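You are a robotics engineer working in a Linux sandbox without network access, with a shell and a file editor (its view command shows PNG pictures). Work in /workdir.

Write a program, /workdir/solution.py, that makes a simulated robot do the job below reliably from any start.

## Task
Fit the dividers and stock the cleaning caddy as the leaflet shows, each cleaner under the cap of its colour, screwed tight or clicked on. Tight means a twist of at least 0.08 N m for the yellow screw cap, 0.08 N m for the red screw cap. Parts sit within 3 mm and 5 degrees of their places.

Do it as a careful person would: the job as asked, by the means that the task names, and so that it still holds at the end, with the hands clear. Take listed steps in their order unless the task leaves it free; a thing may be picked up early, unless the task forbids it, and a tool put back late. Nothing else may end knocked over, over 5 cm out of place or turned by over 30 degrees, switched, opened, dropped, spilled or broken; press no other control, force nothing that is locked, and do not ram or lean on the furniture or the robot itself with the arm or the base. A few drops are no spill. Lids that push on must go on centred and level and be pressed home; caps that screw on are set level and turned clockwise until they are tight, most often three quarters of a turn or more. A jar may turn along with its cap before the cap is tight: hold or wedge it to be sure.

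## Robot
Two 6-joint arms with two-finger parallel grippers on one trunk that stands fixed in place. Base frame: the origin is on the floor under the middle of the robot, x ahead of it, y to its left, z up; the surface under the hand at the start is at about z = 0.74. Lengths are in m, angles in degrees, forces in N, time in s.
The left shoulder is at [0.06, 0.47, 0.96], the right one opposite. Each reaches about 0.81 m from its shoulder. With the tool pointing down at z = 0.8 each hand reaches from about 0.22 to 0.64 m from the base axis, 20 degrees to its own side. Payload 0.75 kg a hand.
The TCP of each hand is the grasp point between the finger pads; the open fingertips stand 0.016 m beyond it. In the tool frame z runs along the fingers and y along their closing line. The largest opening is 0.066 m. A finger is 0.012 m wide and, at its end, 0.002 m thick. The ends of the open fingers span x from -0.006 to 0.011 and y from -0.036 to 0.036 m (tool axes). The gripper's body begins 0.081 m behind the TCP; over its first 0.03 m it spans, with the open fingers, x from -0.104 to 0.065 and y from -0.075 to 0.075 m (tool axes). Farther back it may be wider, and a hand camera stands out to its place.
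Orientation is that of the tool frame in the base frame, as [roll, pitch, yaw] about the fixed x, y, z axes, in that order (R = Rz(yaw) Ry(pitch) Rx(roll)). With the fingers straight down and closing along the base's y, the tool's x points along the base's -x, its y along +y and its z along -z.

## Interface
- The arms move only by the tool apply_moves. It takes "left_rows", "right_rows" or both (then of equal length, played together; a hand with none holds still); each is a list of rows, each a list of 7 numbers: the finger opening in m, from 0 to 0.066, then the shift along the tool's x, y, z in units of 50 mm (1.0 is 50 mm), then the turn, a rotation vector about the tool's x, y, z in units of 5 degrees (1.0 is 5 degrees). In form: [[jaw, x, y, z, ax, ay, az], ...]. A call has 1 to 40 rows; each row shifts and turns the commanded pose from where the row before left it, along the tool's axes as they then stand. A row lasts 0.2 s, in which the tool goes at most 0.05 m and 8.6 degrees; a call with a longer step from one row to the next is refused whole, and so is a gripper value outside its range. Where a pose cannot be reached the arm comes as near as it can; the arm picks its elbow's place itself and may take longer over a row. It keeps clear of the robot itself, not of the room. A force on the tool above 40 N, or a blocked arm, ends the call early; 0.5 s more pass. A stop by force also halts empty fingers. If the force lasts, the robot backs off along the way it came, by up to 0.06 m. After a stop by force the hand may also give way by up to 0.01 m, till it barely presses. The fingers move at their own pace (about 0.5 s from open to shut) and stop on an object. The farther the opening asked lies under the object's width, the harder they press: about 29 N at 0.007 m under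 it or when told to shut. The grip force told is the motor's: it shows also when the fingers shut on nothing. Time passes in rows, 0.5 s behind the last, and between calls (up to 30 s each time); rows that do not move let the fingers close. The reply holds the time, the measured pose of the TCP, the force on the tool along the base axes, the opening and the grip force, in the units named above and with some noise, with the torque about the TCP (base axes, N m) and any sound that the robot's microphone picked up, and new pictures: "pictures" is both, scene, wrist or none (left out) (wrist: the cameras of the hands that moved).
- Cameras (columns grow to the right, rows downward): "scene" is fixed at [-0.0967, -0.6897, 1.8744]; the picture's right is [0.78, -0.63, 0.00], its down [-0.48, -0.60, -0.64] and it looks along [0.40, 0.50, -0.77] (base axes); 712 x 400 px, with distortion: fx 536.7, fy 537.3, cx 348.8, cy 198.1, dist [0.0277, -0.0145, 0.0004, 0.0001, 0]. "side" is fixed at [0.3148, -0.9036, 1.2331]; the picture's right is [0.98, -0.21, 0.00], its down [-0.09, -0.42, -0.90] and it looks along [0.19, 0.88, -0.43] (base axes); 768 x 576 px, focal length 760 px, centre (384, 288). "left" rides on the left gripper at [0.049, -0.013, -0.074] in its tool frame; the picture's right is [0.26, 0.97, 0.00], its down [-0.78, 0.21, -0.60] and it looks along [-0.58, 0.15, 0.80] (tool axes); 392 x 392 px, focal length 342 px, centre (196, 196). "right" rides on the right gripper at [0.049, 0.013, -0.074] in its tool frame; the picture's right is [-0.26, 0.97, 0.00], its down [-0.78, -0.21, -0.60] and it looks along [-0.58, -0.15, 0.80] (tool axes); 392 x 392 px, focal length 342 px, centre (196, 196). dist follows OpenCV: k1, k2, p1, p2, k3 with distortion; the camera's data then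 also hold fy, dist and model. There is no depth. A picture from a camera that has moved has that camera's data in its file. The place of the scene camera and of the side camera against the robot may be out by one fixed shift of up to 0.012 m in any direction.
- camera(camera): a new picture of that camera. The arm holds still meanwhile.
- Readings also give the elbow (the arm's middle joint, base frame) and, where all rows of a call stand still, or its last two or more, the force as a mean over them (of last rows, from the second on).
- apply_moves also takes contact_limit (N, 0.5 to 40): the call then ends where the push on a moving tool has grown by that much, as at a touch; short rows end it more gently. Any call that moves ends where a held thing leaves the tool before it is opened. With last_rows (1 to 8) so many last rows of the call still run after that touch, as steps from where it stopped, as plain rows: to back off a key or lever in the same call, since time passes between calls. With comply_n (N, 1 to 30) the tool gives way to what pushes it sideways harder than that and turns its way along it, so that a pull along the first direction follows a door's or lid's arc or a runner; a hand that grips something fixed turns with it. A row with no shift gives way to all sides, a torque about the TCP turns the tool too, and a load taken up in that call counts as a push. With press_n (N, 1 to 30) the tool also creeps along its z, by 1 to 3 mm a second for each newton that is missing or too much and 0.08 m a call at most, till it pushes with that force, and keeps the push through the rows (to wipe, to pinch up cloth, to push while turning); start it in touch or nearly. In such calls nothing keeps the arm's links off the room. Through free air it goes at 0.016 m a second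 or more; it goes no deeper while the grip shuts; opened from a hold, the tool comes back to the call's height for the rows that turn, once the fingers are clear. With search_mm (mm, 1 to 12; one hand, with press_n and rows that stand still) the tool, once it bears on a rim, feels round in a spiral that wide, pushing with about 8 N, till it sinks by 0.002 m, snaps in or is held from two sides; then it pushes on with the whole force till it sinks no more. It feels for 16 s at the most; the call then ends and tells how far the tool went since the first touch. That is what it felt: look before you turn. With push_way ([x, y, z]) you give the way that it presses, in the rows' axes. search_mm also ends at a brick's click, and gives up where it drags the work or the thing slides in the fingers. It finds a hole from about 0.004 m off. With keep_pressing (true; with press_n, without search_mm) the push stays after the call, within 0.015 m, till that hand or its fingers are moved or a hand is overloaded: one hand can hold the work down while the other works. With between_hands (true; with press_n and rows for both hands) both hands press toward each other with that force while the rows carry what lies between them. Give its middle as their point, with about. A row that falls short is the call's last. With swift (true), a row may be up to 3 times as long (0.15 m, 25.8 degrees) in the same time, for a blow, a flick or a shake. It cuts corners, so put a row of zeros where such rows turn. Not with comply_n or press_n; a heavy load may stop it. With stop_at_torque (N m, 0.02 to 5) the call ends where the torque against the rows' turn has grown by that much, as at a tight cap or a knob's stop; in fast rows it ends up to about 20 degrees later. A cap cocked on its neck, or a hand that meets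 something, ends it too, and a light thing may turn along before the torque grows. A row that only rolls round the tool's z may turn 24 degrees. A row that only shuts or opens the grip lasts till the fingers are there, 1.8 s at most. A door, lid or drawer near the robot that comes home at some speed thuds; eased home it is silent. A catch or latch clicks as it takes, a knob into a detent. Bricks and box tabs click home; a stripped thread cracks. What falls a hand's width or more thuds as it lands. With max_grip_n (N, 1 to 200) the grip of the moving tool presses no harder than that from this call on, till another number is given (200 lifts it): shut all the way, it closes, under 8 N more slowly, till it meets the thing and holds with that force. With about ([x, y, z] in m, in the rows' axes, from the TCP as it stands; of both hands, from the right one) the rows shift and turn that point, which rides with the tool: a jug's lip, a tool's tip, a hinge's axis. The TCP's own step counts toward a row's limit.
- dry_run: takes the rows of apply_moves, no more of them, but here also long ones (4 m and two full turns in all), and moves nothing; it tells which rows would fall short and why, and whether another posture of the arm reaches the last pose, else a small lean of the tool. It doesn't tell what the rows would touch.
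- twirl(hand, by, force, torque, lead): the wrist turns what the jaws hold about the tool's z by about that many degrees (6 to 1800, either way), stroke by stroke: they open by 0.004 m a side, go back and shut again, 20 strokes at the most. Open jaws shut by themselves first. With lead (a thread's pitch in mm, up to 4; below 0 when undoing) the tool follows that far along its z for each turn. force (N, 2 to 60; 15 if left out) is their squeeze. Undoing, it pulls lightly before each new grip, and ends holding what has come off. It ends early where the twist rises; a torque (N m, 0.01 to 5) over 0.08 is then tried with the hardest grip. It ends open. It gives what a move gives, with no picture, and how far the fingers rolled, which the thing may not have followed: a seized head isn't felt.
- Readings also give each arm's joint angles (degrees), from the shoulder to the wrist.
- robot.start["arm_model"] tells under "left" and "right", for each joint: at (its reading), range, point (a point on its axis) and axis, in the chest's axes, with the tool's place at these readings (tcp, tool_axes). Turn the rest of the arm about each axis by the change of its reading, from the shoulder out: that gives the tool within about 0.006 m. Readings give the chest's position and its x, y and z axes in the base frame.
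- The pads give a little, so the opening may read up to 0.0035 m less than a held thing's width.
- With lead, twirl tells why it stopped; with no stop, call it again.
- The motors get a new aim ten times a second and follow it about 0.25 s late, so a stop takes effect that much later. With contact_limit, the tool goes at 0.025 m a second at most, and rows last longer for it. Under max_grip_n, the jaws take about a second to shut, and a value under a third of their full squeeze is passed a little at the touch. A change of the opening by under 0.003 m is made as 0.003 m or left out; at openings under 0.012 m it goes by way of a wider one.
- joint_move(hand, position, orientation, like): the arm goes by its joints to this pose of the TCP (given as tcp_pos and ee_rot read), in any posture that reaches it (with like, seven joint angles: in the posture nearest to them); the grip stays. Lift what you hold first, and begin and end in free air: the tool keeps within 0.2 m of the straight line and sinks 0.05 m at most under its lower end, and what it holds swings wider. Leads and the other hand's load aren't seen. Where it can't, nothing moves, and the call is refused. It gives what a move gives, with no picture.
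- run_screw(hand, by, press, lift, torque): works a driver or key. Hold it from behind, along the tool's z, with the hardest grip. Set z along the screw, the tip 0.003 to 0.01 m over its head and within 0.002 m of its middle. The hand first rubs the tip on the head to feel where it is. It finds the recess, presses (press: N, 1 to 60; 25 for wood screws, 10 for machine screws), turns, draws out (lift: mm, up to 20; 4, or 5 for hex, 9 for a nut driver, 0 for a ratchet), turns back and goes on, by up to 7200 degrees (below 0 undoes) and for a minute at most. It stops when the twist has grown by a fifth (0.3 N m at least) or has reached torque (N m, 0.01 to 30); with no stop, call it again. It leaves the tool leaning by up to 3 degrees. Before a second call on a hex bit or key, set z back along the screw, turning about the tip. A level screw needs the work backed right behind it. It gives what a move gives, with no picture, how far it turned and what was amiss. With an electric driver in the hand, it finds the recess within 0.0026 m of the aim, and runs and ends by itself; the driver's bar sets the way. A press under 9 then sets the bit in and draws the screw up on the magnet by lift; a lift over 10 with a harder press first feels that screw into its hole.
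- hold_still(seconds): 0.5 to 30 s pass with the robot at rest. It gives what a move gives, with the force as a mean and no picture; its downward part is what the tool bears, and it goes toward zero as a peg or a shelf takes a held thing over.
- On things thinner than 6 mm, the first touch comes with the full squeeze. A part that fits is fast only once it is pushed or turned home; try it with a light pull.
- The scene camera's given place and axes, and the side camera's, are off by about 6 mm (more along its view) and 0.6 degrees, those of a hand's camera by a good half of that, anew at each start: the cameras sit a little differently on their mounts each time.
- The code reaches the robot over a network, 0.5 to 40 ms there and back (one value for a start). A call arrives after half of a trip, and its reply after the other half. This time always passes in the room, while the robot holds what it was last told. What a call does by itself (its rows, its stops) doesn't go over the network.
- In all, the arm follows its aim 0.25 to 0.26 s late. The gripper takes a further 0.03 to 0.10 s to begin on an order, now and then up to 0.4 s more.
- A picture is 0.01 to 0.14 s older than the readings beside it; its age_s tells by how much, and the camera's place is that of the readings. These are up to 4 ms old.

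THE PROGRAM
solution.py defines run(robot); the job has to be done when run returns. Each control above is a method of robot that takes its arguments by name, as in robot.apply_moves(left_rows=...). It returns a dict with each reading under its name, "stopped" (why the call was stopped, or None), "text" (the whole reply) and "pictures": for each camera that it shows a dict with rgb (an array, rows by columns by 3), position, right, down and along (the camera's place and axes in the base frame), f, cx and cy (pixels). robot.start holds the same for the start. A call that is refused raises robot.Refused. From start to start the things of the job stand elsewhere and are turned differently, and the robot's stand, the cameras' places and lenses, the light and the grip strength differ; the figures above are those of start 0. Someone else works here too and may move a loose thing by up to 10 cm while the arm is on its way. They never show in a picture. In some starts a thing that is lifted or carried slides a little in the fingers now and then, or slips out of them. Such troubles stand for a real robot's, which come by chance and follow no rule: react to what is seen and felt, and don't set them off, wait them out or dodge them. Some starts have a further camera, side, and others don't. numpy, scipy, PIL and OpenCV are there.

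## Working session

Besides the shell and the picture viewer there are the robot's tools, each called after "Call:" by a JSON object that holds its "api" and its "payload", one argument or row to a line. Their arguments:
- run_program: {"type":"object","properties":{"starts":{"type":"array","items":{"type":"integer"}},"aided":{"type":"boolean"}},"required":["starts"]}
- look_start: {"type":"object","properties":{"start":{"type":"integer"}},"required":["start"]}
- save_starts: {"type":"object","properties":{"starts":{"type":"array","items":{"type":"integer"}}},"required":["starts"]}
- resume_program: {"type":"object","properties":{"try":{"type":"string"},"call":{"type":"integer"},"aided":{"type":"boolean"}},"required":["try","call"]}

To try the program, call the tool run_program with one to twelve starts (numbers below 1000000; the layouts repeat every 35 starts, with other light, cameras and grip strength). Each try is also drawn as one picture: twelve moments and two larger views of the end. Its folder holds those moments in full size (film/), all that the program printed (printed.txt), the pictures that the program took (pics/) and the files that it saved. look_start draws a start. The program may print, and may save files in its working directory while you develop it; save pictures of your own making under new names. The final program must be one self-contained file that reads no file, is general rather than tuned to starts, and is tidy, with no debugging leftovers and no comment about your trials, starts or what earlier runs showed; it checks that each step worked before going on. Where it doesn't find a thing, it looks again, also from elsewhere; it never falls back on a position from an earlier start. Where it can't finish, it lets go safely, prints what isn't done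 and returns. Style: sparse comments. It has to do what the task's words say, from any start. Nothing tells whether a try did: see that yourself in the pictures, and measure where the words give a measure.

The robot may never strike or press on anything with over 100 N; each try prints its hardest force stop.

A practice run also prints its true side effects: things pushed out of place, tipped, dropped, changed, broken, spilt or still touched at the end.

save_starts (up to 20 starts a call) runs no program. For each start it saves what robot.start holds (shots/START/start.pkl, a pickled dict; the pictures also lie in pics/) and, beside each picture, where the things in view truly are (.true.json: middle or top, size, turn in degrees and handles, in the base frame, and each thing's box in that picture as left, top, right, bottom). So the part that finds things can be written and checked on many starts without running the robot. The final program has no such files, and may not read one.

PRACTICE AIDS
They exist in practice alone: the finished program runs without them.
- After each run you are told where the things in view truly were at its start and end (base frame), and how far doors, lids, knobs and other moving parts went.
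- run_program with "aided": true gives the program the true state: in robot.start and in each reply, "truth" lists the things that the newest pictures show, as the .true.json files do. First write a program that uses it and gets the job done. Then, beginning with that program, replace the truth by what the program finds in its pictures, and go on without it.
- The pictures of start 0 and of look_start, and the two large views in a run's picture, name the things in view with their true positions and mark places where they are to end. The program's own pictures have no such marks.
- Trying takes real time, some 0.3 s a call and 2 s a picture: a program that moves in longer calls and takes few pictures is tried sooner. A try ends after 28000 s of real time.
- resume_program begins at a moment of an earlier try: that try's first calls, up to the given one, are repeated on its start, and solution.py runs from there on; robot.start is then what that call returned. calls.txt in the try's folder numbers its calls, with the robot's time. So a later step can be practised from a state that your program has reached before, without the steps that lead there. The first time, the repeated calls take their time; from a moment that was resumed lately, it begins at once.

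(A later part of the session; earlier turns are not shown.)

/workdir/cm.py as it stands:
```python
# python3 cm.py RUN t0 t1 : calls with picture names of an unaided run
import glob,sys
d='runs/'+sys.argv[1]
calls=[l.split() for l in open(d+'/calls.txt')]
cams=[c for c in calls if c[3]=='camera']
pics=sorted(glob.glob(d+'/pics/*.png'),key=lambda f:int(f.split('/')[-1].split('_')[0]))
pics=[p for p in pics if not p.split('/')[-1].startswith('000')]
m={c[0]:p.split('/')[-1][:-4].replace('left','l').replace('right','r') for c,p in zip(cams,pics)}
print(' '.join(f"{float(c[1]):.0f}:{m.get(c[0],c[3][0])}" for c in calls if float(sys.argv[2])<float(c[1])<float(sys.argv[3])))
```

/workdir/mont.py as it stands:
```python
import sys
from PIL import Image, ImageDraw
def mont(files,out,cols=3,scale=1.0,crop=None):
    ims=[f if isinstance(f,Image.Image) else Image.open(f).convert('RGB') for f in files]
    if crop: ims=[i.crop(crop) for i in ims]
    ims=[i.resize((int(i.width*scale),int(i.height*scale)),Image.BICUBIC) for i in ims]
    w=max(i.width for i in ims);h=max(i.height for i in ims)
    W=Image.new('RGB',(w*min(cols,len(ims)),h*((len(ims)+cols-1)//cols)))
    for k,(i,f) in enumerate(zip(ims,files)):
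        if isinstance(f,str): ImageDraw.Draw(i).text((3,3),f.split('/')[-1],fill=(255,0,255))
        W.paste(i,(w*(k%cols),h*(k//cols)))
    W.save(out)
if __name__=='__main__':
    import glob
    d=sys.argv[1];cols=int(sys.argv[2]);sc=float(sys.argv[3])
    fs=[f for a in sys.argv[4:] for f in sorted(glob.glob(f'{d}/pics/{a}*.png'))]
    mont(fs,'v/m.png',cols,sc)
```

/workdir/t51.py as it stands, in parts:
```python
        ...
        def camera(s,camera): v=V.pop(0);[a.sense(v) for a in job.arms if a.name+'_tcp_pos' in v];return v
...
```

```bash
cd /workdir && cat src/l_job.py
```

```text
BENCH = standing(0.3, 0.03, TABLE, -np.pi / 2)
ATTEMPTS = 9
# a divider's way into its guides: height over its seat, shift towards the leading end and dip of that end, in mm
LONG_LEAD_IN = ((74, -2.5, 8), (62, -2.5, 8), (54, 4.5, 8), (45, 4.5, 7), (42, 1.5, 0))
SHORT_LEAD_IN = ((72, -3.5, 6), (58, -3.5, 6), (58, 2, 6), (47, 2.5, 3), (42, 0, 0))


class Job(Capping):
    """The leaflet's steps, each checked and tried again if need be."""

    tray_place = None

    def hand_for(self, thing):
        return self.left if thing in self.caps + self.dividers else self.right

    def at_bench(self, slack):
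        off = gap(self.caddy.where(), BENCH)
        return self.caddy.parent is None and norm(off[:2]) < 0.012 * slack and abs(off[5]) < 6 * DEG * slack

    def fetch_caddy(self, caddy):
        """Bring the caddy to where both hands reach it upright, its label to the front."""
        arm, eye = self.right, self.left
        for _ in range(4):
            if arm.held is None:
                if self.at_bench(1) or not self.label_known:
                    self.find_label()
                if self.at_bench(1) and self.label_known:
                    return
                turn = wrap(heading(BENCH) - heading(caddy.where()))
                places = [(200 * f, standing(*BENCH[:3, 3] + (0.05 * f, -0.1 * f, 0), heading(BENCH) - f * turn))
                          for f in (0, 0.3, 0.6, 1)]
                grip, caddy.seat = self.choose(arm, caddy, places, 0.03, 0.03)
                self.travel(eye, self.home(eye))
                self.pick(arm, caddy, grip, 0.03)
            place, routes = caddy.seat, []
            for x, y, lift in product((0.34, 0.38, 0.3), (-0.04, -0.09, 0.02), (0.03, 0.05)):
                vias = [standing(x, y, TABLE + lift, heading(T)) for T in (caddy.where(), place)]
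                path = self.route(arm, [self.holding(arm, T) for T in vias + [raised(place, lift)]], STEADY)
                if path:
                    routes.append((min(0.01, *(self.clearance(arm, arm.reached(q)) for q in path)), path))
            if not routes:
                raise Trouble("the caddy has no way to go")
            print('   caddy room',max(r[0] for r in routes))  # dbg
            self.follow({arm: max(routes, key=lambda route: route[0])[1]})
            if eye.held is None:
                self.post(arm, caddy, caddy.centre(), [self.holding(arm, place), arm.where()])
            self.look(eye, [caddy])
            self.move(arm, self.holding(arm, raised(place, 0.008)), pace=SLOW)
            self.look(eye, [caddy])
            self.move(arm, self.holding(arm, place), pace=0.005, free=False)
            self.let_go(arm, None)
            self.stand(caddy, TABLE, spread(3, 0.2, 0.1, 2))
            self.watch(caddy)
        raise Trouble("the caddy is not at the work place with its label to the front")

    def bring_in_reach(self, divider):
        """Draw the tray nearer, or a slanted grip would lift it by the clips; slide it back for the last divider."""
        arm, last = self.left, self.dividers[2]
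        upright = [grip.tool for grip in self.grips(arm, divider) if abs(grip.tool[2, 1]) < 4 * DEG]
        for k in range(3):
            T, beyond, spare = divider.where(), 0, self.tray_gap() - 0.003
            away = T[:3, 1] * (1, 1, 0) * np.sign((T[:3, 3] - arm.shoulder) @ T[:3, 1])
            while beyond < 0.1 and all(arm.joints(frame(-beyond * away) @ T @ G, 3 * DEG) is None for G in upright):
                beyond += 0.003
            drawn = (self.tray_place - last.centre()) @ away
            print('REACH',divider.name,'beyond %.0f free %.0f drawn %.0f'%(beyond/MM,spare/MM,drawn/MM))  # dbg
            if divider is not last and min(beyond, spare) > 0.01:
                self.slide_tray(-min(0.8 * beyond + 0.005, spare) * away)
            elif divider is last and drawn > (0.035 if k else 0.014):
                self.slide_tray(0.7 * drawn * away)
            else:
                return

    def lead_in(self, divider):
        """Dip one end into its guide, clear of the wall, and slide it up to the wall so that the other end clears."""
        end, seat = np.sign(inv(divider.pose)[0, 3]) or 1, self.caddy.where() @ divider.seat
        way = MM * np.array(LONG_LEAD_IN if divider is self.dividers[0] else SHORT_LEAD_IN)
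        poses = [frame((end * along, 0, height), about(1, end * dip / divider.half[0])) for height, along, dip in way]
        return [self.holding(divider.parent, seat @ pose) for pose in poses]

    def fit_divider(self, divider):
        if divider.fallen and divider.parent is None:
            self.retrieve(divider)
        elif divider.origin is None:
            self.bring_in_reach(divider)
        if divider.parent in self.arms and divider.seat is None:
            self.hand_over(divider.parent)
        if not self.seated(divider):
            arm = divider.parent if divider.parent in self.arms else self.left
            self.take(arm, divider, 0.04, DIVIDER_RISE)
            self.bring(arm, DIVIDER_RISE)
            self.line_up(arm, 0.072, 1.8 * MM)
            for height, way in ((0.042, self.lead_in(divider)), (0.022, None)):
                self.move(arm, *way or [self.over(arm, height)], pace=0.004, free=False)
                self.caddy.loosen(spread(2 if way else 1, 0, 0, 0.7))
                divider.slide(0.25)
                self.watch(divider)
                print('   off',self.off(divider,divider.seat)/U)  # dbg
                off = self.off(divider, divider.seat)
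                if off[2] > height + 0.01 or norm(off[3:5]) > 3.5 * DEG:
                    raise Trouble(f"the {divider.name} does not go down")
            self.move(arm, self.over(arm, 0.004), pace=0.004, free=False)
            self.caddy.loosen(spread(1, 0, 0, 0.7))
            self.let_go(arm, self.caddy)
            divider.put(divider.seat, spread(1, 2.5, 1.2, 0.7), self.caddy)
            self.watch(divider)
            print('   END off',self.off(divider,divider.seat)/U)  # dbg
            if not self.seated(divider):
                raise Trouble(f"the {divider.name} is not down in its place")
        divider.put(self.seats(divider)[0][1], spread(0.4, 0.3, 0.4, 0.2), self.caddy)
        divider.fast = True

    def off_cell(self, cleaner):
        return self.off(cleaner, self.seats(cleaner)[0][1])

    def in_cell(self, cleaner):
        off = self.off_cell(cleaner)
        return cleaner.parent not in self.arms and norm(off[:2]) < 0.015 and off[2] < 0.01

    def centred(self, cleaner, within):
        off = self.off_cell(cleaner)
        print('   END off',cleaner.name,off/U)  # dbg
        return self.in_cell(cleaner) and norm(off[:2]) < within and abs(off[5]) < within / MM * 1.5 * DEG

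    def stock(self, cleaner):
        arm = self.right
        self.stand_up(arm, cleaner)
        if not self.in_cell(cleaner):
            self.take(arm, cleaner, 0.03, 0.075)
            self.bring(arm, 0.075)
            cleaner.slide(0.4)
            self.watch(cleaner)
            self.bring(arm, 0.075)
            self.line_up(arm, 0.073, 3 * MM)
            for height, pace in ((0.04, 0.005), (0.007, SLOW)):
                self.move(arm, self.over(arm, height), pace=pace, free=False)
                self.caddy.loosen(spread(1, 0, 0, 0.5))
                print('   in',self.off(cleaner,cleaner.seat)/U)  # dbg
                if self.off(cleaner, cleaner.seat)[2] > height + 0.01:
                    raise Trouble(f"the {cleaner.name} does not go down")
            self.set_down(arm)
        self.centred(cleaner, MM)  # dbg
        if not self.in_cell(cleaner):
            raise Trouble(f"the {cleaner.name} is not in its cell")
        cleaner.hand_to(self.caddy)

    def centre(self, cleaner):
        """Lift a closed cleaner a little by its cap, and stand it square in the middle of its cell."""
        tries, lead = 0, np.zeros(3)
        while not self.centred(cleaner, (1.6 + 0.12 * tries) * MM):
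            if tries == 4:
                raise Trouble(f"the {cleaner.name} is not in the middle of its cell")
            if tries:  # aim off by a part of the last miss
                miss = self.off_cell(cleaner)[:3] @ self.caddy.where()[:3, :3] * (1, 1, 0)
                lead -= np.clip(0.4 * miss, -1.5 * MM, 1.5 * MM)
            self.take(self.left, cleaner, 0.007, 0.007)
            cleaner.seat = frame(lead) @ cleaner.seat
            self.bring(self.left, 0.007)
            self.set_down(self.left)
            tries += 1

    def inspect(self, caddy):
        """Measure the stocked caddy from four sides, and put right what the fingers have nudged."""
        closed = [cleaner for cleaner, cap in zip(self.cleaners, self.caps) if cap.fast]
        for k in range(4):
            self.stand(caddy, TABLE, spread(3, 0.2, 0.02, 2))
            for cleaner in closed:
                self.stand(cleaner, CADDY_FLOOR, spread(2, 0.3, 0.02, 2))
                self.fasten(self.cap_on(cleaner))
            found = set()
            for arm, turn in product(self.arms, (35, -35)):
                target = carry(caddy.where(), (0.03 * arm.side, 0, 0.08))
                self.travel(arm, self.vantage(arm, target, self.bearing(arm, target) + turn * DEG, -10 * DEG, 0.27))
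                found |= {thing for thing, share in self.look(arm, [caddy, *self.caps]).items() if share > GOOD_FIT}
            for thing in [caddy, *closed]:
                if not found & {thing, self.cap_on(thing)}:
                    raise Trouble(f"the {thing.name} is not seen where it should be")
            astray = [cleaner for cleaner in closed if not self.centred(cleaner, (1.75 + 0.15 * k) * MM)]
            if not astray:
                return
            for cleaner in astray:
                self.centre(cleaner)
        raise Trouble("not every cleaner stays in the middle of its cell")

    def after_slip(self, arm):
        """An open cleaner may still hang by its neck; any other load is taken to stand below the fingers."""
        thing = arm.held
        if thing in self.cleaners and not self.cap_on(thing) and arm.width > 5 * MM:
            slid = thing.height - 0.007 - carry(inv(thing.pose), TIP)[2]
            thing.pose, arm.gripped = thing.pose @ frame(-slid * UP), arm.width
            thing.slide(1)
            if thing.where()[2, 3] > TABLE + TRAY + 0.012:
                return
        print(f"the {thing.name} slipped out")
        arm.held, thing.fallen = None, thing in self.dividers
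        thing.hand_to(None)
        self.stand(thing, TABLE if thing is self.caddy else TABLE + TRAY, spread(10, 2, 0.2, 10))

    def come_clear(self):
        """Let go of what has slipped or was missed, and raise both hands; a closed cleaner stays in its cell."""
        for arm in self.arms:
            if arm.held and self.cap_on(arm.held):
                with suppress(Trouble):
                    if not arm.slipped():
                        self.move(arm, self.over(arm, 0), pace=0.004, free=False)
                self.leave_in_cell(arm)
            elif arm.slipped():
                self.after_slip(arm)
        for arm in self.arms:
            if arm.held is None:
                self.jaws(arm, arm.width + 0.011)
            self.back_off(arm, 0.03 if arm.where()[2, 3] > 0.88 else 0.06)
            if arm.held is None:
                self.jaws(arm, OPEN)

    def free_hand(self, arm):
        (self.hand_over if arm.held.fallen else self.put_back)(arm)

    def recover(self, thing, afresh):
        """Find the thing and its host again; afresh, a held thing gets a new grip, and a divider may have fallen."""
        self.come_clear()
        if afresh:
            if thing in self.dividers and thing.parent not in self.arms:
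                thing.fallen = True
                thing.hand_to(None)
            for arm in [arm for arm in self.arms if arm.held]:
                self.free_hand(arm)
            for arm in self.arms:
                self.belief.fade(arm.slots[:12], 1, ARM_ERRORS / 3)
        if self.caddy.parent is None:
            self.seek(self.right, self.caddy)
            if not self.label_known:
                self.find_label()
        for lost in [lost for lost in (self.host(thing), thing) if lost is not self.caddy]:
            if not any(map(lost.rides_on, self.arms)) and not (self.cap_on(lost) if lost.parent else lost.fallen):
                self.seek(self.hand_for(lost), lost)
        if thing is not self.caddy and not self.at_bench(4) and not any(map(self.in_cell, self.cleaners)):
            if self.right.held not in (None, self.caddy):
                self.free_hand(self.right)
            self.fetch_caddy(self.caddy)

    def attempt(self, step, thing):
        self.sides, self.failed = [], []
        for k in range(ATTEMPTS):
            try:
                if k:
                    self.recover(thing, afresh=k % 3 == 0)
                step(thing)
                return True
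            except (Trouble, np.linalg.LinAlgError) as trouble:
                print(f"trouble: {trouble}")
                tr(self,thing.name.split()[0])  # dbg
        return False

    def prepare(self, _):
        self.survey()
        for thing in self.things:
            if thing.pose is None:
                self.seek(self.hand_for(thing), thing)
        self.tray_place = self.dividers[2].centre()

    def steps(self):
        """What to do, with what, how it is called, and whether the later steps depend on it."""
        yield self.prepare, self.caddy, "find the things", True
        yield self.fetch_caddy, self.caddy, "bring the caddy to the work place", True
        for divider in self.dividers:
            yield self.fit_divider, divider, f"fit the {divider.name}", True
        for cleaner in self.cleaners:
            yield self.stock, cleaner, f"stock the {cleaner.name}", True
        for cleaner, cap in zip(self.cleaners, self.caps):
            yield self.screw_on if cap.kind == "screw cap" else self.click_on, cap, f"close the {cleaner.name}", False
            if cap.fast:
                yield self.centre, cleaner, f"centre the {cleaner.name}", False
        yield self.inspect, self.caddy, "check the stocked caddy", False

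    def empty_hands(self):
        self.come_clear()
        for arm in self.arms:
            with suppress(Trouble):
                if arm.held and not arm.held.fallen:
                    self.put_back(arm)
            if arm.held:
                down = [arm.jaw, *(arm.where()[:3, :3].T @ -UP * 0.1).tolist(), 0, 0, 0]
                self.call("apply_moves", **{arm.name + "_rows": [down] * 40}, contact_limit=15)
                arm.aim = arm.read
                self.release(arm, None)
                self.back_off(arm, 0.08)

    def work(self):
        """Go through the steps and take the hands away; returns what is left undone."""
        undone, stuck = [], False
        for step, thing, name, needed in self.steps():
            if stuck:
                undone.append(name)
            elif not self.attempt(step, thing):
                undone.append(name)
                try:
                    self.empty_hands()
                    stuck = needed
                except Trouble:
                    stuck = True
        for arm in self.arms:
            try:
                self.travel(arm, self.home(arm))
            except Trouble:
                undone.append(f"take the {arm.name} hand away")
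        return undone


def run(robot):
    undone = Job(robot).work()
    print("not done: " + "; ".join(undone) if undone else "the caddy is stocked")
```

```bash
cd /workdir && python3 cm.py 069_start7021 765 860 | head -120; cat src/jk_right.py
```

```text
767:a 768:a 770:a 772:a 774:a 775:a 775:595_r 776:596_l 777:a 777:598_l 778:a 779:a 780:a 781:a 783:a 784:a 784:605_l 785:606_r 786:a 787:a 787:609_l 788:610_r 789:a 790:a 791:a 792:a 792:615_l 792:616_r 796:a 796:618_l 797:a 798:a 799:a 801:a 802:a 803:a 805:a 812:a 812:a 813:a 814:j 815:a 816:a 817:a 818:j 818:a 823:a 826:a 826:638_r 828:a 828:640_r 830:a 832:a 832:643_l 834:a 834:645_l 837:a 837:647_l 840:a 840:649_l 843:a 843:651_l 844:a 844:653_l 847:a 847:655_l 849:a 849:657_l 851:a 851:659_l 853:a 853:661_l 855:a 855:664_l 858:a 858:666_l 860:a 860:668_l
FREE_SPOTS = list(product((0.33, 0.29, 0.37), (-0.27, -0.35, -0.43)))


class Righting(Retrieving):
    """Standing a cleaner up that has fallen over."""

    def tell_ends(self, arm, cleaner):
        """Look at one end of a lying cleaner: it is the foot if it is painted, and the top if it is metal."""
        centre, axis, options = cleaner.centre(), cleaner.pose[:3, 2], []
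        screens = [(thing.solids, thing.where()) for thing in self.known() if thing is not cleaner]
        for cost, T in self.vantages(arm, centre, self.bearing(arm, centre), 0, 0.3, 120):
            lens = carry(T, arm.camera.pose[:3, 3])
            facing = axis @ (lens - centre) / norm(lens - centre)
            end = centre + np.sign(facing) * axis * cleaner.height / 2
            options.append((0.002 * cost - min(abs(facing), 0.7) * self.sight(lens, end[None], screens), T))
        self.travel(arm, self.first_clear(arm, sorted(options, key=lambda option: option[0])))
        pic = self.shoot(arm)
        if self.study(arm, pic, [cleaner]).get(cleaner, 0) < GOOD_FIT or not cleaner.lies():
            raise Trouble(f"the {cleaner.name} does not lie as it seemed to")
        T = inv(arm.camera.where()) @ cleaner.pose
        top_is_near = carry(T, cleaner.middle) @ T[:3, 2] < 0
        ring = pic.project(carry(T, lathe((0.01, top_is_near * cleaner.painted))))
        print('   ends',top_is_near,sample(pic.paint[cleaner.paint], ring[None]).mean(),cleaner.centre()/MM,cleaner.pose[:3,2]); tr(self,cleaner.name)  # dbg
        if cleaner.kind != "bottle" and top_is_near == (sample(pic.paint[cleaner.paint], ring[None]).mean() > 0.5):
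            cleaner.pose = cleaner.pose @ frame(UP * cleaner.painted, about(0, np.pi))

    @staticmethod
    def cross_grips(cleaner):
        """Ways to take a lying cleaner; the more the fingers lean to its foot, the less they will once it stands."""
        R, rolls = cleaner.pose[:3, :3], range(-12, 13, 6) if cleaner.kind == "bottle" else range(-35, 36, 7)
        for height, lean, roll, turn in product((60, 74), range(-40, 46, 5), rolls, (0, np.pi)):
            axes = pointing(np.arctan2(-R[1, 2], -R[0, 2]), lean * DEG, roll * DEG) @ about(2, turn)
            yield gripping(height - lean + 3 * abs(roll), UP * height * MM, R.T @ axes, 2 * cleaner.half[0], OPEN)

    def righting(self, arm, cleaner):
        """A grip and a free place to stand the cleaner on; failing that, to lay it on for a better grip."""
        body = np.vstack([solid.verts for solid in GRIPPER])

        def suits(tool, spare, stand_off):
            return (all(arm.joints(raised(tool, dz), 3 * DEG) is not None for dz in (0, 0.025))
                    and arm.joints(self.drawn_in(arm, self.backed(cleaner, tool, stand_off))) is not None
                    and min(self.hand_room(tool, OPEN, cleaner), carry(tool, body)[:, 2].min() - TABLE - 0.015) > spare)

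        places = [(k, standing(*spot, TABLE, yaw * DEG))
                  for k, spot in enumerate(FREE_SPOTS) for yaw in range(0, 360, 30)]
        places += [(200 + k, lying(*spot, TABLE + cleaner.half[0], yaw * DEG) @ frame(-cleaner.middle))
                   for k, spot in enumerate(FREE_SPOTS) for yaw in (90, -90)]
        outline = np.vstack([skin(solid, 0.015) for solid in cleaner.solids])
        places = [(cost, place) for cost, place in places if self.room(carry(place, outline), [cleaner]) > 0.035]
        options = [(grip.cost + cost, grip, place) for grip in self.ranked(cleaner, self.cross_grips(cleaner))
                   if suits(cleaner.pose @ grip.tool, 2 * MM, STAND_OFF) for cost, place in places]
        for _, grip, place in sorted(options, key=lambda option: option[0]):
            if suits(place @ grip.tool, 0.015, 0):
                return grip, place
        raise Trouble(f"no grip on the {cleaner.name} is in reach")

    def stand_up(self, arm, cleaner):
        """Set a cleaner on its foot if it lies, or if it is still in the grip that took it from there."""
        for _ in range(4):
            if cleaner.lies():
                self.tell_ends(arm, cleaner)
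                grip, place = self.righting(arm, cleaner)
                print('   righting',grip.cost,grip.point/MM,tilt(cleaner.pose@grip.tool)/DEG,tilt(place@grip.tool)/DEG,place[:3,3],tilt(place)/DEG,arm.joints(cleaner.pose@grip.tool)/DEG,arm.joints(place@grip.tool)/DEG)  # dbg
                self.grasp(arm, cleaner, grip)
                cleaner.origin, cleaner.seat = place, None
                self.move(arm, self.drawn_in(arm, raised(arm.where(), 0.05)), pace=0.015)
            elif arm.held is None or cleaner.seat is not None:
                return
            cleaner.slide(1)
            self.look(arm, [cleaner])
            self.put_back(arm)
            tr(self,cleaner.name)  # dbg
            self.seek(arm, cleaner)
        raise Trouble(f"the {cleaner.name} does not stay upright")
```

```bash
cd /workdir && cat src/i_handle.py src/j_place.py
```

```text
PAD = np.array([1.5, 0, 6]) * MM
TIP = np.array([3.5, 0, 14.9]) * MM
SQUEEZE = {"push cap": 14}
GRIP_HEIGHTS = {"bottle": (75, 80), "shaker": (76,), "can": (88,)}
DIVIDER_RISE, STAND_OFF = 0.086, 0.07
Grip = namedtuple("Grip", "cost tool point width opening")


def gripping(cost, point, R, width, opening, pad=PAD):
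    point = np.array(point, float)
    return Grip(cost, frame(point - R @ pad, R), point, width, opening)


class Handling(Search):
    """Choosing grips, and picking things up and letting them go."""

    def __init__(self, robot):
        super().__init__(robot)
        self.failed = []

    def grips(self, arm, thing):
        """Ways to take a thing, as tool poses in the thing's frame."""
        if thing is self.caddy:
            spots, rolls = (0, 12, -12), (0, 5, -5, 10, -10)
            for side, x, yaw, lean, roll in product((1, -1), spots, (0, 180), range(-10, 41, 10), rolls):
                yield gripping(abs(x) + abs(lean) + 5 * abs(roll), np.array([x, side * 68, 49]) * MM,
                               pointing(yaw * DEG, lean * DEG, roll * DEG), 3 * MM, 0.03)
        elif thing.kind == "divider":
            spots = (0, 18, 55, 70, 82) if thing is self.dividers[0] else (18, 32, 45)
            rolls, opening, corner = range(-36, 37, 3), 0.02, thing.half[0] / MM - 9
            if thing.fallen:
                spots, rolls, opening = (*spots, corner), range(-25, 26, 5), 0.028
            for x, side, yaw, lean, roll in product(spots, (1, -1), (0, 180), range(0, 41, 10), rolls):
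                slant = 2 * abs(roll) + (0 if thing.fallen else 3 * max(0, abs(roll) - 3))
                yield gripping(0.12 * x + 25 * (x == corner) + 0.3 * lean + slant, (side * x * MM, 0, 0.045),
                               pointing(yaw * DEG, lean * DEG, roll * DEG), 3 * MM, opening)
        else:
            piece = self.cap_on(thing) or thing
            base, width = heading(thing.where()), 2 * piece.half[0]
            heights = GRIP_HEIGHTS.get(piece.kind, (max(12, 700 * piece.height),))
            foot = 0 if piece is thing else piece.pose[2, 3]
            yaws = base + np.arange(4) * np.pi / 2 if piece.kind == "bottle" else np.radians(np.arange(-180, 180, 15))
            rolls = (0, 3, -3) if piece in self.cleaners else (0,)
            for height, yaw, lean, roll, slack in product(heights, yaws, range(0, 36, 5), rolls, (18, 9)):
                turn = abs(wrap(yaw - self.bearing(arm, thing.centre()))) / DEG
                regrip = 100 if lean and thing.kind == "screw cap" else 0
                yield gripping(height - heights[0] + lean + regrip + 6 * abs(roll) + 0.2 * turn + 2 * (18 - slack),
                               UP * (foot + height * MM), pointing(yaw - base, lean * DEG, roll * DEG),
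                               width, min(OPEN, width + slack * MM), PAD * UP if piece.kind == "screw cap" else PAD)

    def taking(self, thing, grip):
        """The tool's pose for a grip. A divider's lean is not followed: held so, it would jam in its clips."""
        T = thing.where()
        if thing in self.dividers and tilt(T) < (8 if thing.fallen else 90) * DEG:
            T = standing(*carry(T, grip.point), heading(T)) @ frame(-grip.point)
        return T @ grip.tool

    @staticmethod
    def backed(thing, tool, distance):
        """The tool on its way to a grip: above it, or back along the fingers if the thing may lie aslant."""
        return tool @ frame(-distance * UP) if thing.fallen or thing.lies() else raised(tool, distance)

    def hand_room(self, T, jaw, thing):
        points = hand_skin(round(jaw, 3), 0.004 if thing in self.dividers else 0.009)
        return self.room(carry(T, points), [thing, self.cap_on(thing)])

    def squared(self, thing, tool, point):
        """The tool's pose on the thing once the fingers have squeezed it square."""
        across = tool[:3, 1] * (1, 1, 0)
        if thing.kind in ("caddy", "divider", "bottle") and not self.cap_on(thing):
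            across = np.rint(across / np.abs(across).max() * 0.7)
        turn = np.cross(tool[:3, 1], across / norm(across))
        R = rot(turn * np.arcsin(norm(turn)) / max(norm(turn), 1e-9)) @ tool[:3, :3]
        return frame(point - R @ (carry(inv(tool), point) * (1, 0, 1)), R)

    def too_low(self, tool):
        """Whether the hand's body comes near the tray, or near whatever stands beside the tray."""
        points = carry(inv(self.rack.pose) @ tool, np.vstack([solid.verts for solid in GRIPPER]))
        return (points[:, 2] < np.where((np.abs(points[:, :2]) < 0.135).all(1), 0.025, 0.075)).any()

    def placings(self, arm, thing, grip, places, rise, spare):
        """The places at which a grip has room and reach, each as (cost, grip, place)."""
        options, held = [], self.squared(thing, grip.tool, grip.point)
        for extra, place in places:
            tool = place @ held
            if arm.joints(tool, 4 * DEG) is not None and arm.joints(raised(tool, rise), 2 * DEG) is not None:
                tool = raised(tool, 0.022 if thing.fallen else 0.006 if thing.kind == "divider" else 0)
                room = min(spare, self.hand_room(tool, min(OPEN, grip.width + 0.01), thing))
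                if room > (-5 * MM if thing in self.cleaners else MM):  # at need, the fingers nudge a neighbour
                    options.append((grip.cost + extra + 4 * max(0, 7 - room / MM) + 150 * (room < MM), grip, place))
        return options

    def ranked(self, thing, grips):
        """The grips by their cost, which is raised for those that are like one that has failed."""
        for tool in self.failed:
            grips = [grip._replace(cost=grip.cost + 30 * (tool[:3, 0] @ grip.tool[:3, 0] > 0.75)
                                   + 20 * (thing.fallen and abs((tool - grip.tool)[0, 3]) < 6 * MM)) for grip in grips]
        return sorted(grips, key=lambda grip: grip.cost)

    def easiest(self, arm, thing, grips, places, lift, rise):
        """The easiest grip that has room and reach where the thing stands, and at one of its places if it has any."""
        options = []
        for grip in self.ranked(thing, grips):
            if options and grip.cost > min(option[0] for option in options):
                break
            tool = self.taking(thing, grip)
            if arm.joints(tool, 3 * DEG) is None or arm.joints(raised(tool, lift)) is None:
                continue
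            openings = np.linspace(grip.opening, grip.width, 3 if thing in self.dividers else 1)
            spare = min(self.hand_room(tool, opening, thing) for opening in openings)
            if spare > MM and not (thing.fallen and self.too_low(tool)):
                options += self.placings(arm, thing, grip, places, rise, spare) if places else [(grip.cost, grip, None)]
        return min(options, key=lambda option: option[0])[1:] if options else None

    def choose(self, arm, thing, places, lift, rise):
        choice = self.easiest(arm, thing, self.grips(arm, thing), places, lift, rise)
        if choice is None:
            raise Trouble(f"no grip on the {thing.name} is in reach")
        return choice

    def reach_for(self, arm, thing, grip):
        """Look at a thing from close by and bring the open fingers down around it."""
        hover = STAND_OFF if thing.fallen or thing.lies() else max(thing.height - grip.point[2], 0.008) + 0.03
        arm.jaw = OPEN
        self.travel(arm, self.drawn_in(arm, self.backed(thing, self.taking(thing, grip), hover)))
        thing.loosen(spread(2, 0.2, 1.5 if thing.kind == "divider" else 0, 1))
        pic = self.shoot(arm)
        shares = self.observe(arm, pic, self.known(), [thing])
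        seen = max(shares.get(thing, 0), shares.get(self.cap_on(thing), 0)) > GOOD_FIT
        if len(self.failed) > 1 or thing.fallen:  # in poor light, or among its like, its paint has to do
            seen = seen or self.filled(arm.camera.where(), pic, thing, thing.where())[1] > 0.7
        self.failed.append(grip.tool)
        if not seen:
            raise Trouble(f"the {thing.name} is not where it was")
        arm.jaw = grip.opening
        tool = self.leaned(arm, self.taking(thing, grip), carry(thing.where(), grip.point))
        self.move(arm, self.drawn_in(arm, self.backed(thing, tool, hover - 0.014)), pace=SLOW)
        self.move(arm, tool, pace=SLOW)
        if arm.where()[2, 3] > tool[2, 3] + (0.004 if arm.force[2] > 15 else 0.009):
            raise Trouble(f"the fingers do not come down around the {thing.name}")
        self.settle(arm, tool, within=2.5 * MM, tries=0 if thing.parent in self.arms else 2)
        self.failed.pop()
        return tool

    def grasp(self, arm, thing, grip):
        tool = self.reach_for(arm, thing, grip)
        if thing.kind == "divider":  # tip it about its foot, or it would lever its tray along
            arm.jaw, foot = 0.009, carry(inv(tool) @ thing.where(), grip.point * (1, 1, 0.2))
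            self.move(arm, tool @ frame((0, foot[1], 0)), pace=SLOW)
        self.jaws(arm, 0, max_grip_n=SQUEEZE.get((self.cap_on(thing) or thing).kind, 200))
        if not grip.width - 5 * MM < arm.width < grip.width + 6 * MM or arm.width < MM:
            raise Trouble(f"the fingers missed the {thing.name}")
        thing.origin = thing.where()
        thing.hand_to(arm)
        thing.pose = inv(self.squared(thing, inv(thing.pose), grip.point))
        arm.held, arm.gripped = thing, min(arm.width, grip.width)
        thing.slide(1, spread(1.5, 1.5, 0.1 if self.cap_on(thing) else 0.6 if thing in self.cleaners else 2, 1.5))

    def pick(self, arm, thing, grip, lift):
        on_tray = thing.parent is None
        self.grasp(arm, thing, grip)
        for other in self.loose(self.things) if on_tray else ():  # the tray may have shifted
            if other is not self.caddy and (other in self.cleaners) == (thing in self.cleaners):
                other.loosen(spread(6, 0, 0, 2) if thing.kind == "divider" else spread(1, 0, 0, 0.3))
        lifted = self.drawn_in(arm, raised(arm.where(), lift))
        self.move(arm, lifted, pace=0.015)
        if thing in self.dividers and arm.where()[2, 3] < lifted[2, 3] - 0.014:
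            self.failed.append(grip.tool)
            self.lower_back(arm)
            raise Trouble(f"the {thing.name} sticks")

    def holding(self, arm, pose):
        """The tool's pose that puts its load at this pose."""
        return self.leaned(arm, pose @ inv(arm.held.pose), pose[:3, 3])

    def release(self, arm, parent):
        thing, arm.held = arm.held, None
        thing.hand_to(parent)
        self.jaws(arm, arm.width + 0.011)
        return thing

    def withdraw(self, arm, height):
        self.move(arm, self.drawn_in(arm, raised(arm.where(), height)), pace=0.015)
        self.jaws(arm, OPEN)

    def let_go(self, arm, parent, height=0.05):
        self.release(arm, parent)
        self.withdraw(arm, height)

    @staticmethod
    def stand(thing, z, sigmas):
        thing.put(standing(*thing.pose[:2, 3], z, heading(thing.pose)), sigmas, thing.parent)

    def put_back(self, arm):
        self.travel(arm, self.holding(arm, raised(arm.held.origin, 0.02)))
        self.look(arm, [arm.held])
        self.lower_back(arm)

    def lower_back(self, arm):
        thing = arm.held
        self.move(arm, self.holding(arm, thing.origin), pace=0.005, free=False)
        self.let_go(arm, None)
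        thing.put(thing.origin, spread(4, 1, 0.5, 4))

    def press(self, arm, point, forces, sound):
        """Push straight down with the fingertips, harder from one force to the next until the sound is heard."""
        options = []
        for turn in range(-90, 91, 30):
            R = pointing(self.bearing(arm, point) + turn * DEG)
            tool = self.leaned(arm, frame(point - R @ TIP, R), point)
            if arm.joints(tool, -DEG) is not None:
                room = min(0.015, self.hand_room(raised(tool, 0.02), 0.012, None), self.apart(arm, tool) / 2)
                options.append((room - abs(turn) * 2e-5, tool))
        if not options:
            raise Trouble(f"the {arm.name} hand does not reach that far")
        tool, arm.jaw = max(options, key=lambda option: option[0])[1], 0.012
        self.travel(arm, self.drawn_in(arm, raised(tool, 0.02)))
        self.move(arm, raised(tool, 0.005), pace=0.005)
        self.settle(arm, raised(tool, 0.005), TIP, 1.5 * MM)
        q = arm.joints(tool, -3 * DEG)
        give, reached = arm.give(q, TIP, -UP), 0
        for force in forces:
            self.follow({arm: [q + f * give for f in [*np.linspace(reached, force, 6), force, force]]}, free=False)
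            print('     pressed',force,gap(tool,arm.where())/U)  # dbg
            reached = force
            if sound in self.heard or arm.force[2] > 31:
                break
        way_up = [arm.joints(self.drawn_in(arm, raised(tool, dz)), -5 * DEG) for dz in (0.01, 0.02, 0.035)]
        self.follow({arm: [q + f * give for f in np.linspace(reached, 0, 6)] + way_up}, free=False)
        self.jaws(arm, OPEN)

    def tray_gap(self):
        return self.tray.corners()[:, 0].min() - self.caddy.corners()[:, 0].max()

    def on_tray(self, thing):
        x, y, _ = carry(inv(self.tray.where()), thing.centre())
        return abs(x) < 0.125 and -0.068 < y < 0.23

    def slide_tray(self, shift):
        """Slide the tray of dividers and caps, with the fingers astride its nearest divider."""
        arm, handle, way = self.left, self.dividers[2], norm(shift)
        grip, _ = self.choose(arm, handle, [], 0.03, 0.03)
        tool = frame(shift * (1 + 0.008 / way)) @ self.reach_for(arm, handle, grip)
        arm.jaw = 0.012
        self.move(arm, self.leaned(arm, tool, tool[:3, 3]), pace=0.005, free=False)
        load = list(filter(self.on_tray, self.loose(self.dividers + self.caps)))
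        for thing in load:
            thing.hand_to(self.rack)
        self.rack.pose = frame(shift) @ self.rack.pose
        self.rack.loosen(spread(4 + 80 * way, 0, 0, 1.5 + 60 * way))
        for thing in load:
            thing.hand_to(None)
            thing.loosen(spread(1.5, 0.2, 2 * (thing in self.dividers), 0.5))
            thing.doubted = True
        self.jaws(arm, 0.026)
        self.back_off(arm, 0.05)
        arm.jaw = OPEN
        for thing in load:
            if thing.doubted and not thing.fallen:
                self.seek(arm, thing)
class Placing(Handling):
    """One hand brings a part to its seat while the other one watches."""

    def __init__(self, robot):
        super().__init__(robot)
        self.sides = []

    def host(self, part):
        return self.cleaners[self.caps.index(part)] if part in self.caps else self.caddy

    def seats(self, part):
        """The poses that a part may take on its host, each with a cost."""
        if part is self.dividers[0]:
            return [(0, standing(0, 0, CADDY_FLOOR, yaw)) for yaw in (0, np.pi)]
        if part in self.dividers:
            side = 1 if part is self.dividers[1] else -1
            return [(0, standing(side * CELL[0] / 2, 0, CADDY_FLOOR, yaw)) for yaw in (np.pi / 2, -np.pi / 2)]
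        yaw = heading(part.where()) - heading(self.host(part).where())
        if part in self.caps:
            return [(0.05 * abs(turn), standing(0, 0, CAP_SEATS[self.host(part).kind], yaw + turn * DEG))
                    for turn in range(-90, 91, 15)]
        _, _, column, row = STOCK[self.cleaners.index(part)]
        if part.kind == "bottle":
            yaw -= wrap(yaw, np.pi / 2)
        return [(100 * abs(turn), standing(column * CELL[0], row * CELL[1], CADDY_FLOOR, yaw + turn * np.pi / 2))
                for turn in (0, 1, -1)]

    def places(self, part):
        return [(cost, self.host(part).where() @ seat) for cost, seat in self.seats(part)]

    def seated(self, divider):
        """Its ends are hidden by the walls, which also hold them: what counts is its height and its face."""
        offs = [gap(np.eye(4), inv(place) @ divider.where()) for _, place in self.places(divider)]
        return divider.parent not in self.arms and any(
            abs(off[0]) < 0.012 and abs(off[1]) < 4.5 * MM and off[2] < 4 * MM and norm(off[3:]) < 5 * DEG
            for off in offs)

    def off(self, part, seat):
        return gap(self.host(part).where() @ seat, part.where())

    def over(self, arm, height):
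        """The tool's pose that holds its load this high over its seat."""
        return self.holding(arm, self.host(arm.held).where() @ raised(arm.held.seat, height))

    @staticmethod
    def sight(origin, points, screens):
        distance, pieces = np.linalg.norm(points - origin, axis=1), []
        for solids, T in screens:
            T = frame(-origin) @ T
            pieces += [(None, solid, T) for solid in solids]
        return (cast(pieces, (points - origin) / distance[:, None])[1] > distance).mean()

    def post(self, worker, part, target, works, passes=()):
        """Send the free hand to where its camera has a good sight of the other one's work, from a fresh side."""
        eye, tool = self.other(worker), works[0]
        shift = tool @ inv(worker.where())
        watched = {thing: shift @ thing.where() for thing in self.load_of(worker)} or {part: part.where()}
        if part in self.caps:
            watched[self.host(part)] = self.host(part).where()
        points = np.vstack([carry(T, skin(solid, 0.015)) for thing, T in watched.items() for solid in thing.solids])
        points = points[points[:, 2] > points[:, 2].max() - 0.045]
        points = points[::1 + len(points) // 80]
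        walls = MM * np.array(block((-104, 0, 104), (-69, 69), (0, 62)))
        walls = carry(watched.get(self.caddy, self.caddy.where()), walls)
        screens = [(finger_shapes(round(worker.width, 4), False) + GRIPPER, tool), ([ROBOT_STAND], np.eye(4))]
        near = [(thing.solids, thing.where()) for thing in self.known()
                if thing not in watched and norm(thing.centre() - target) < 0.16]
        options = []
        for cost, T in self.vantages(eye, target, self.bearing(eye, target), 12 * DEG, 0.25, 90):
            lens = carry(T, eye.camera.pose[:3, 3])
            side = (lens - target) / norm(lens - target)
            stale = max([ramp(side @ used, 0.7, 0.95) for used in self.sides[-2:]], default=0)
            edge_on = max(0, 0.5 - abs(watched[part][:3, 1] @ side)) if part in self.dividers else 0
            flat = max(0, (0.35 if part in self.caps else 0.55) - side[2])
            seen = self.sight(lens, points, screens + near) + 0.6 * self.sight(lens, walls, screens)
            remote = 2 * max(0, norm(lens - target) - 0.25) + 0.4 * ramp(lens[0], 0.19, 0.04)
            options.append((0.0015 * cost + 0.4 * stale + edge_on + 1.5 * flat + remote - seen, T))
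        eye.jaw = OPEN
        self.travel(eye, self.first_clear(eye, sorted(options, key=lambda option: option[0]), works, passes))
        side = eye.camera.where()[:3, 3] - target
        self.sides.append(side / norm(side))
        print('   post az %.0f dip %.0f dist %.2f'%(np.arctan2(side[1],side[0])/DEG,np.arcsin(self.sides[-1][2])/DEG,norm(side)))  # dbg

    def watch(self, part):
        """Both cameras look at a part and its host; a host that is out of their sight is trusted."""
        host = self.host(part)
        arms = self.arms[::-1] if part.parent in self.cleaners else self.arms  # a cap's height shows best from aside
        seen = [self.look(arm, [self.caddy, host, part]) for arm in arms]
        found = {thing for shares in seen for thing, share in shares.items()
                 if share > (FAIR_FIT if thing.parent in self.arms else GOOD_FIT)}
        found |= {thing.parent for thing in found - {part}}
        for thing in (host, part):
            if thing not in found and (thing is part or any(thing in shares for shares in seen)):
                raise Trouble(f"the {thing.name} is not seen where it should be")

    def take(self, arm, part, lift, rise):
        """Pick a part up, unless it is in the hand already, by a grip that also suits its seat."""
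        if arm.held is None:
            grip, place = self.choose(arm, part, self.places(part), lift, rise)
            print('grip',part.name,grip.point/MM,'cost %.0f'%grip.cost,Rotation.from_matrix((part.where()@grip.tool)[:3,:3]).as_euler('xyz',degrees=True))  # dbg
            part.seat = inv(self.host(part).where()) @ place
            self.pick(arm, part, grip, lift)

    def bring(self, arm, rise, sweep=()):
        part, tool = arm.held, self.over(arm, 0)
        target = carry(self.host(part).where() @ part.seat, UP * (0 if part in self.caps else 0.06))
        self.approach(arm, self.over(arm, rise), part, target, [tool, raised(tool, rise), *sweep])

    def approach(self, arm, goal, part, target, works):
        self.post(arm, part, target, works, [arm.reached(q) for q in self.way_to(arm, goal)])
        self.travel(arm, goal)

    def line_up(self, arm, height, within):
        """Look and correct until the load hangs this high over its seat."""
        part, aim = arm.held, height
        for k in range(5):
            self.watch(part)
            off = self.off(part, raised(part.seat, height))
            print('   off',off/U)  # dbg
            if off[2] < 5 * MM and norm(off[:2]) < within * (1 + k / 5) and norm(off[3:]) < (1.5 + k) * DEG:
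                return
            if k and off[2] < -3 * MM:  # it may be dragging
                aim += 3 * MM
            self.move(arm, self.over(arm, aim), pace=SLOW)
            self.settle(arm, self.over(arm, aim), part.pose[:3, 3], within, 2)
        raise Trouble(f"the {part.name} does not come over its place")

    def set_down(self, arm):
        cleaner = arm.held
        for k in range(4):
            if k:
                self.move(arm, self.over(arm, 0.007), pace=0.004)
                cleaner.slide(1, spread(0.6, 1, 0.1 if self.cap_on(cleaner) else 0.4, 0.3))
            self.line_up(arm, 0.007, 3 * MM)
            self.move(arm, self.over(arm, 0.5 * MM), pace=0.004, free=False)
            print('   down',self.off(cleaner,cleaner.seat)/U)  # dbg
            if norm(self.off(cleaner, cleaner.seat)[:2]) < (1.3 + 0.25 * k) * MM:
                break
        self.leave_in_cell(arm)
        self.watch(cleaner)

    def leave_in_cell(self, arm):
        self.caddy.loosen(spread(1, 0, 0, 0.5))
        self.stand(self.release(arm, self.caddy), CADDY_FLOOR, spread(2, 0.3, 0.2, 3))
        self.withdraw(arm, 0.06)
```

```bash
cd /workdir && ls runs/069_start7021/pics | awk -F_ '$1>=595 && $1<=650' | grep png | tr '\n' ' '; python3 mont.py runs/069_start7021 4 0.9 595 596 598 605 606 609 610 615 616 618 638 640; ls runs/069_start7021/film; sed -n '/ 79[0-9]\./,/ 826\./p' runs/069_start7021/calls.txt
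```

```text
595_right.png 596_left.png 598_left.png 605_left.png 606_right.png 609_left.png 610_right.png 615_left.png 616_right.png 618_left.png 638_right.png 640_right.png 643_left.png 645_left.png 647_left.png 649_left.png 00_0s.png
01_51s.png
02_102s.png
03_159s.png
04_258s.png
05_365s.png
06_561s.png
07_770s.png
08_950s.png
09_1111s.png
10_1367s.png
11_1532s.png
565 791.4 s apply_moves
566 792.1 s apply_moves
567 792.1 s camera
568 792.4 s camera
569 795.6 s apply_moves
570 795.6 s camera
571 796.6 s apply_moves
572 797.8 s apply_moves
573 799.3 s apply_moves
574 800.7 s apply_moves
575 802.2 s apply_moves
576 803.1 s apply_moves
577 805.3 s apply_moves
578 811.5 s apply_moves
579 812.2 s apply_moves
580 813.4 s apply_moves
581 814.1 s joint_move
582 815.0 s apply_moves
583 815.8 s apply_moves
584 816.9 s apply_moves
585 817.7 s joint_move
586 818.4 s apply_moves
587 823.4 s apply_moves
588 826.2 s apply_moves
```

View /workdir/v/m.png

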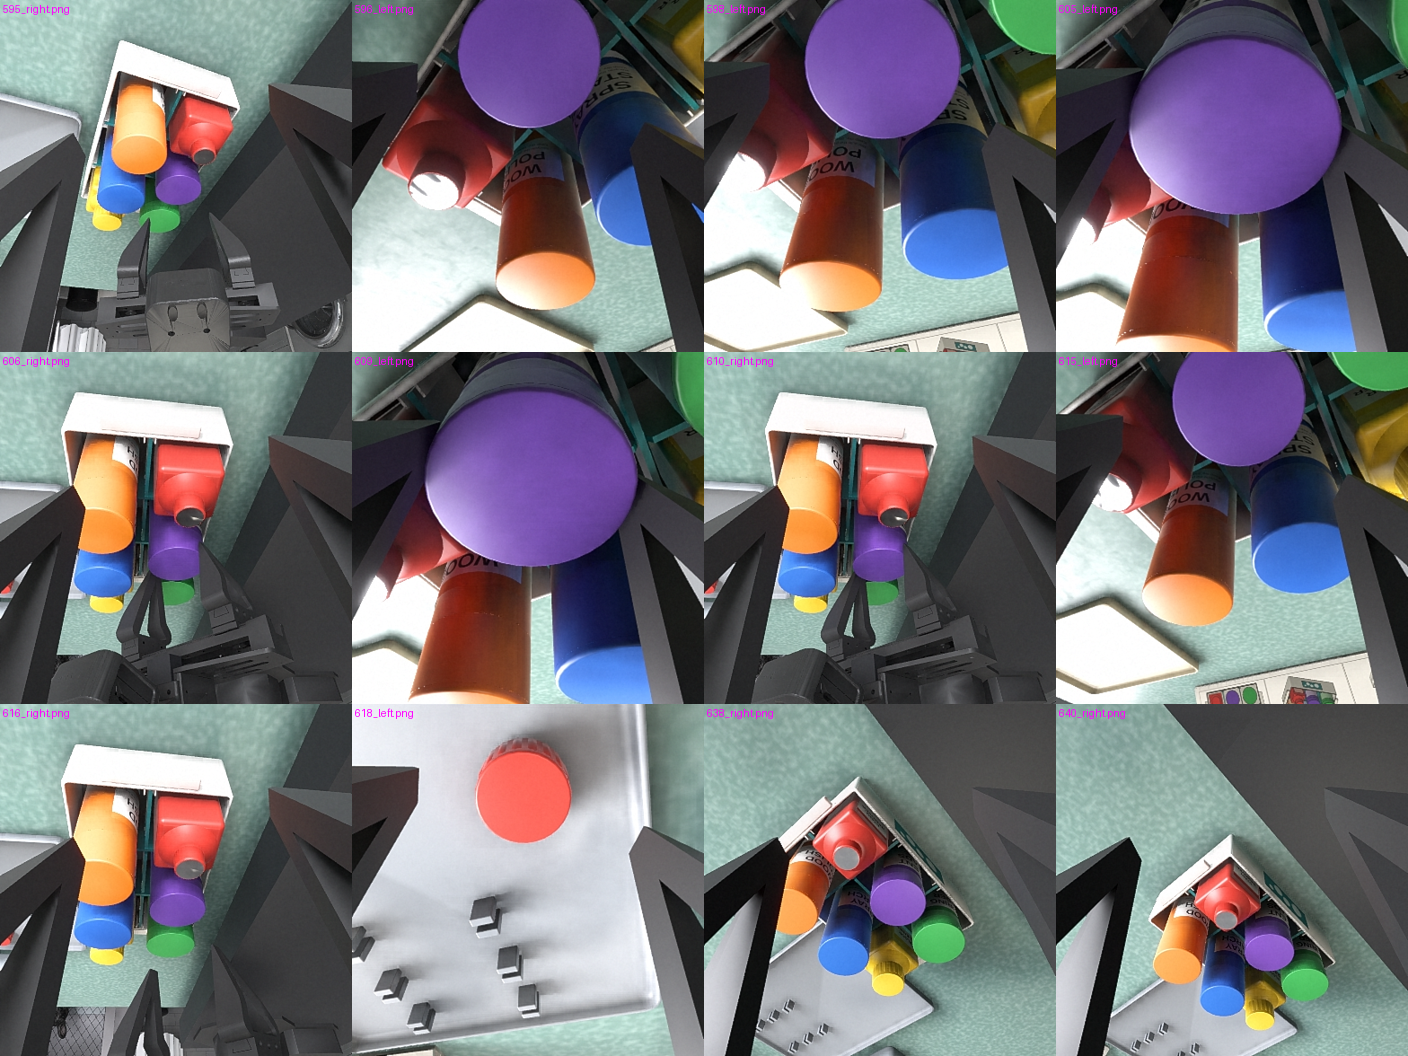

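```bash
cd /workdir && cat > solution.py <<'E'
def run(robot):
    def show(r):
        print(r["text"][:900])
        for t in r.get("truth", []):
            if "red" in str(t.get("name", "")):
                print(t)
    show(robot.start)
    show(robot.camera(camera="left"))
    show(robot.camera(camera="right"))
    show(robot.camera(camera="scene"))
    robot.hold_still(seconds=3)
    show(robot.camera(camera="scene"))
E
grep -n "def slipped" -A12 src/e_arm.py; grep -n "slipped" src/*.py
```

```text
54:    def slipped(self):
55-        return self.held is not None and self.width < max(self.gripped - 4.5 * MM, 0.8 * MM)
56-
57-    def took(self, pic):
58-        self.stands_at(pic.given @ inv(self.mount))
59-
60-    def likeness(self, T):
61-        d = gap(self.read, T)
62-        return np.exp(-(norm(d[:3]) + 0.2 * norm(d[3:])) / 0.25)
63-
64-    def chain(self, q):
65-        """The tool's pose, and a point and the axis of each joint."""
66-        s = self.side
src/e_arm.py:54:    def slipped(self):
src/g_body.py:138:            if arm.slipped():
src/g_body.py:139:                raise Trouble(f"the {arm.held.name} has slipped")
src/jj_retrieve.py:23:    """Getting a divider back that has slipped out and may have fallen over."""
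src/l_job.py:194:        print(f"the {thing.name} slipped out")
src/l_job.py:200:        """Let go of what has slipped or was missed, and raise both hands; a closed cleaner stays in its cell."""
src/l_job.py:204:                    if not arm.slipped():
src/l_job.py:207:            elif arm.slipped():
```

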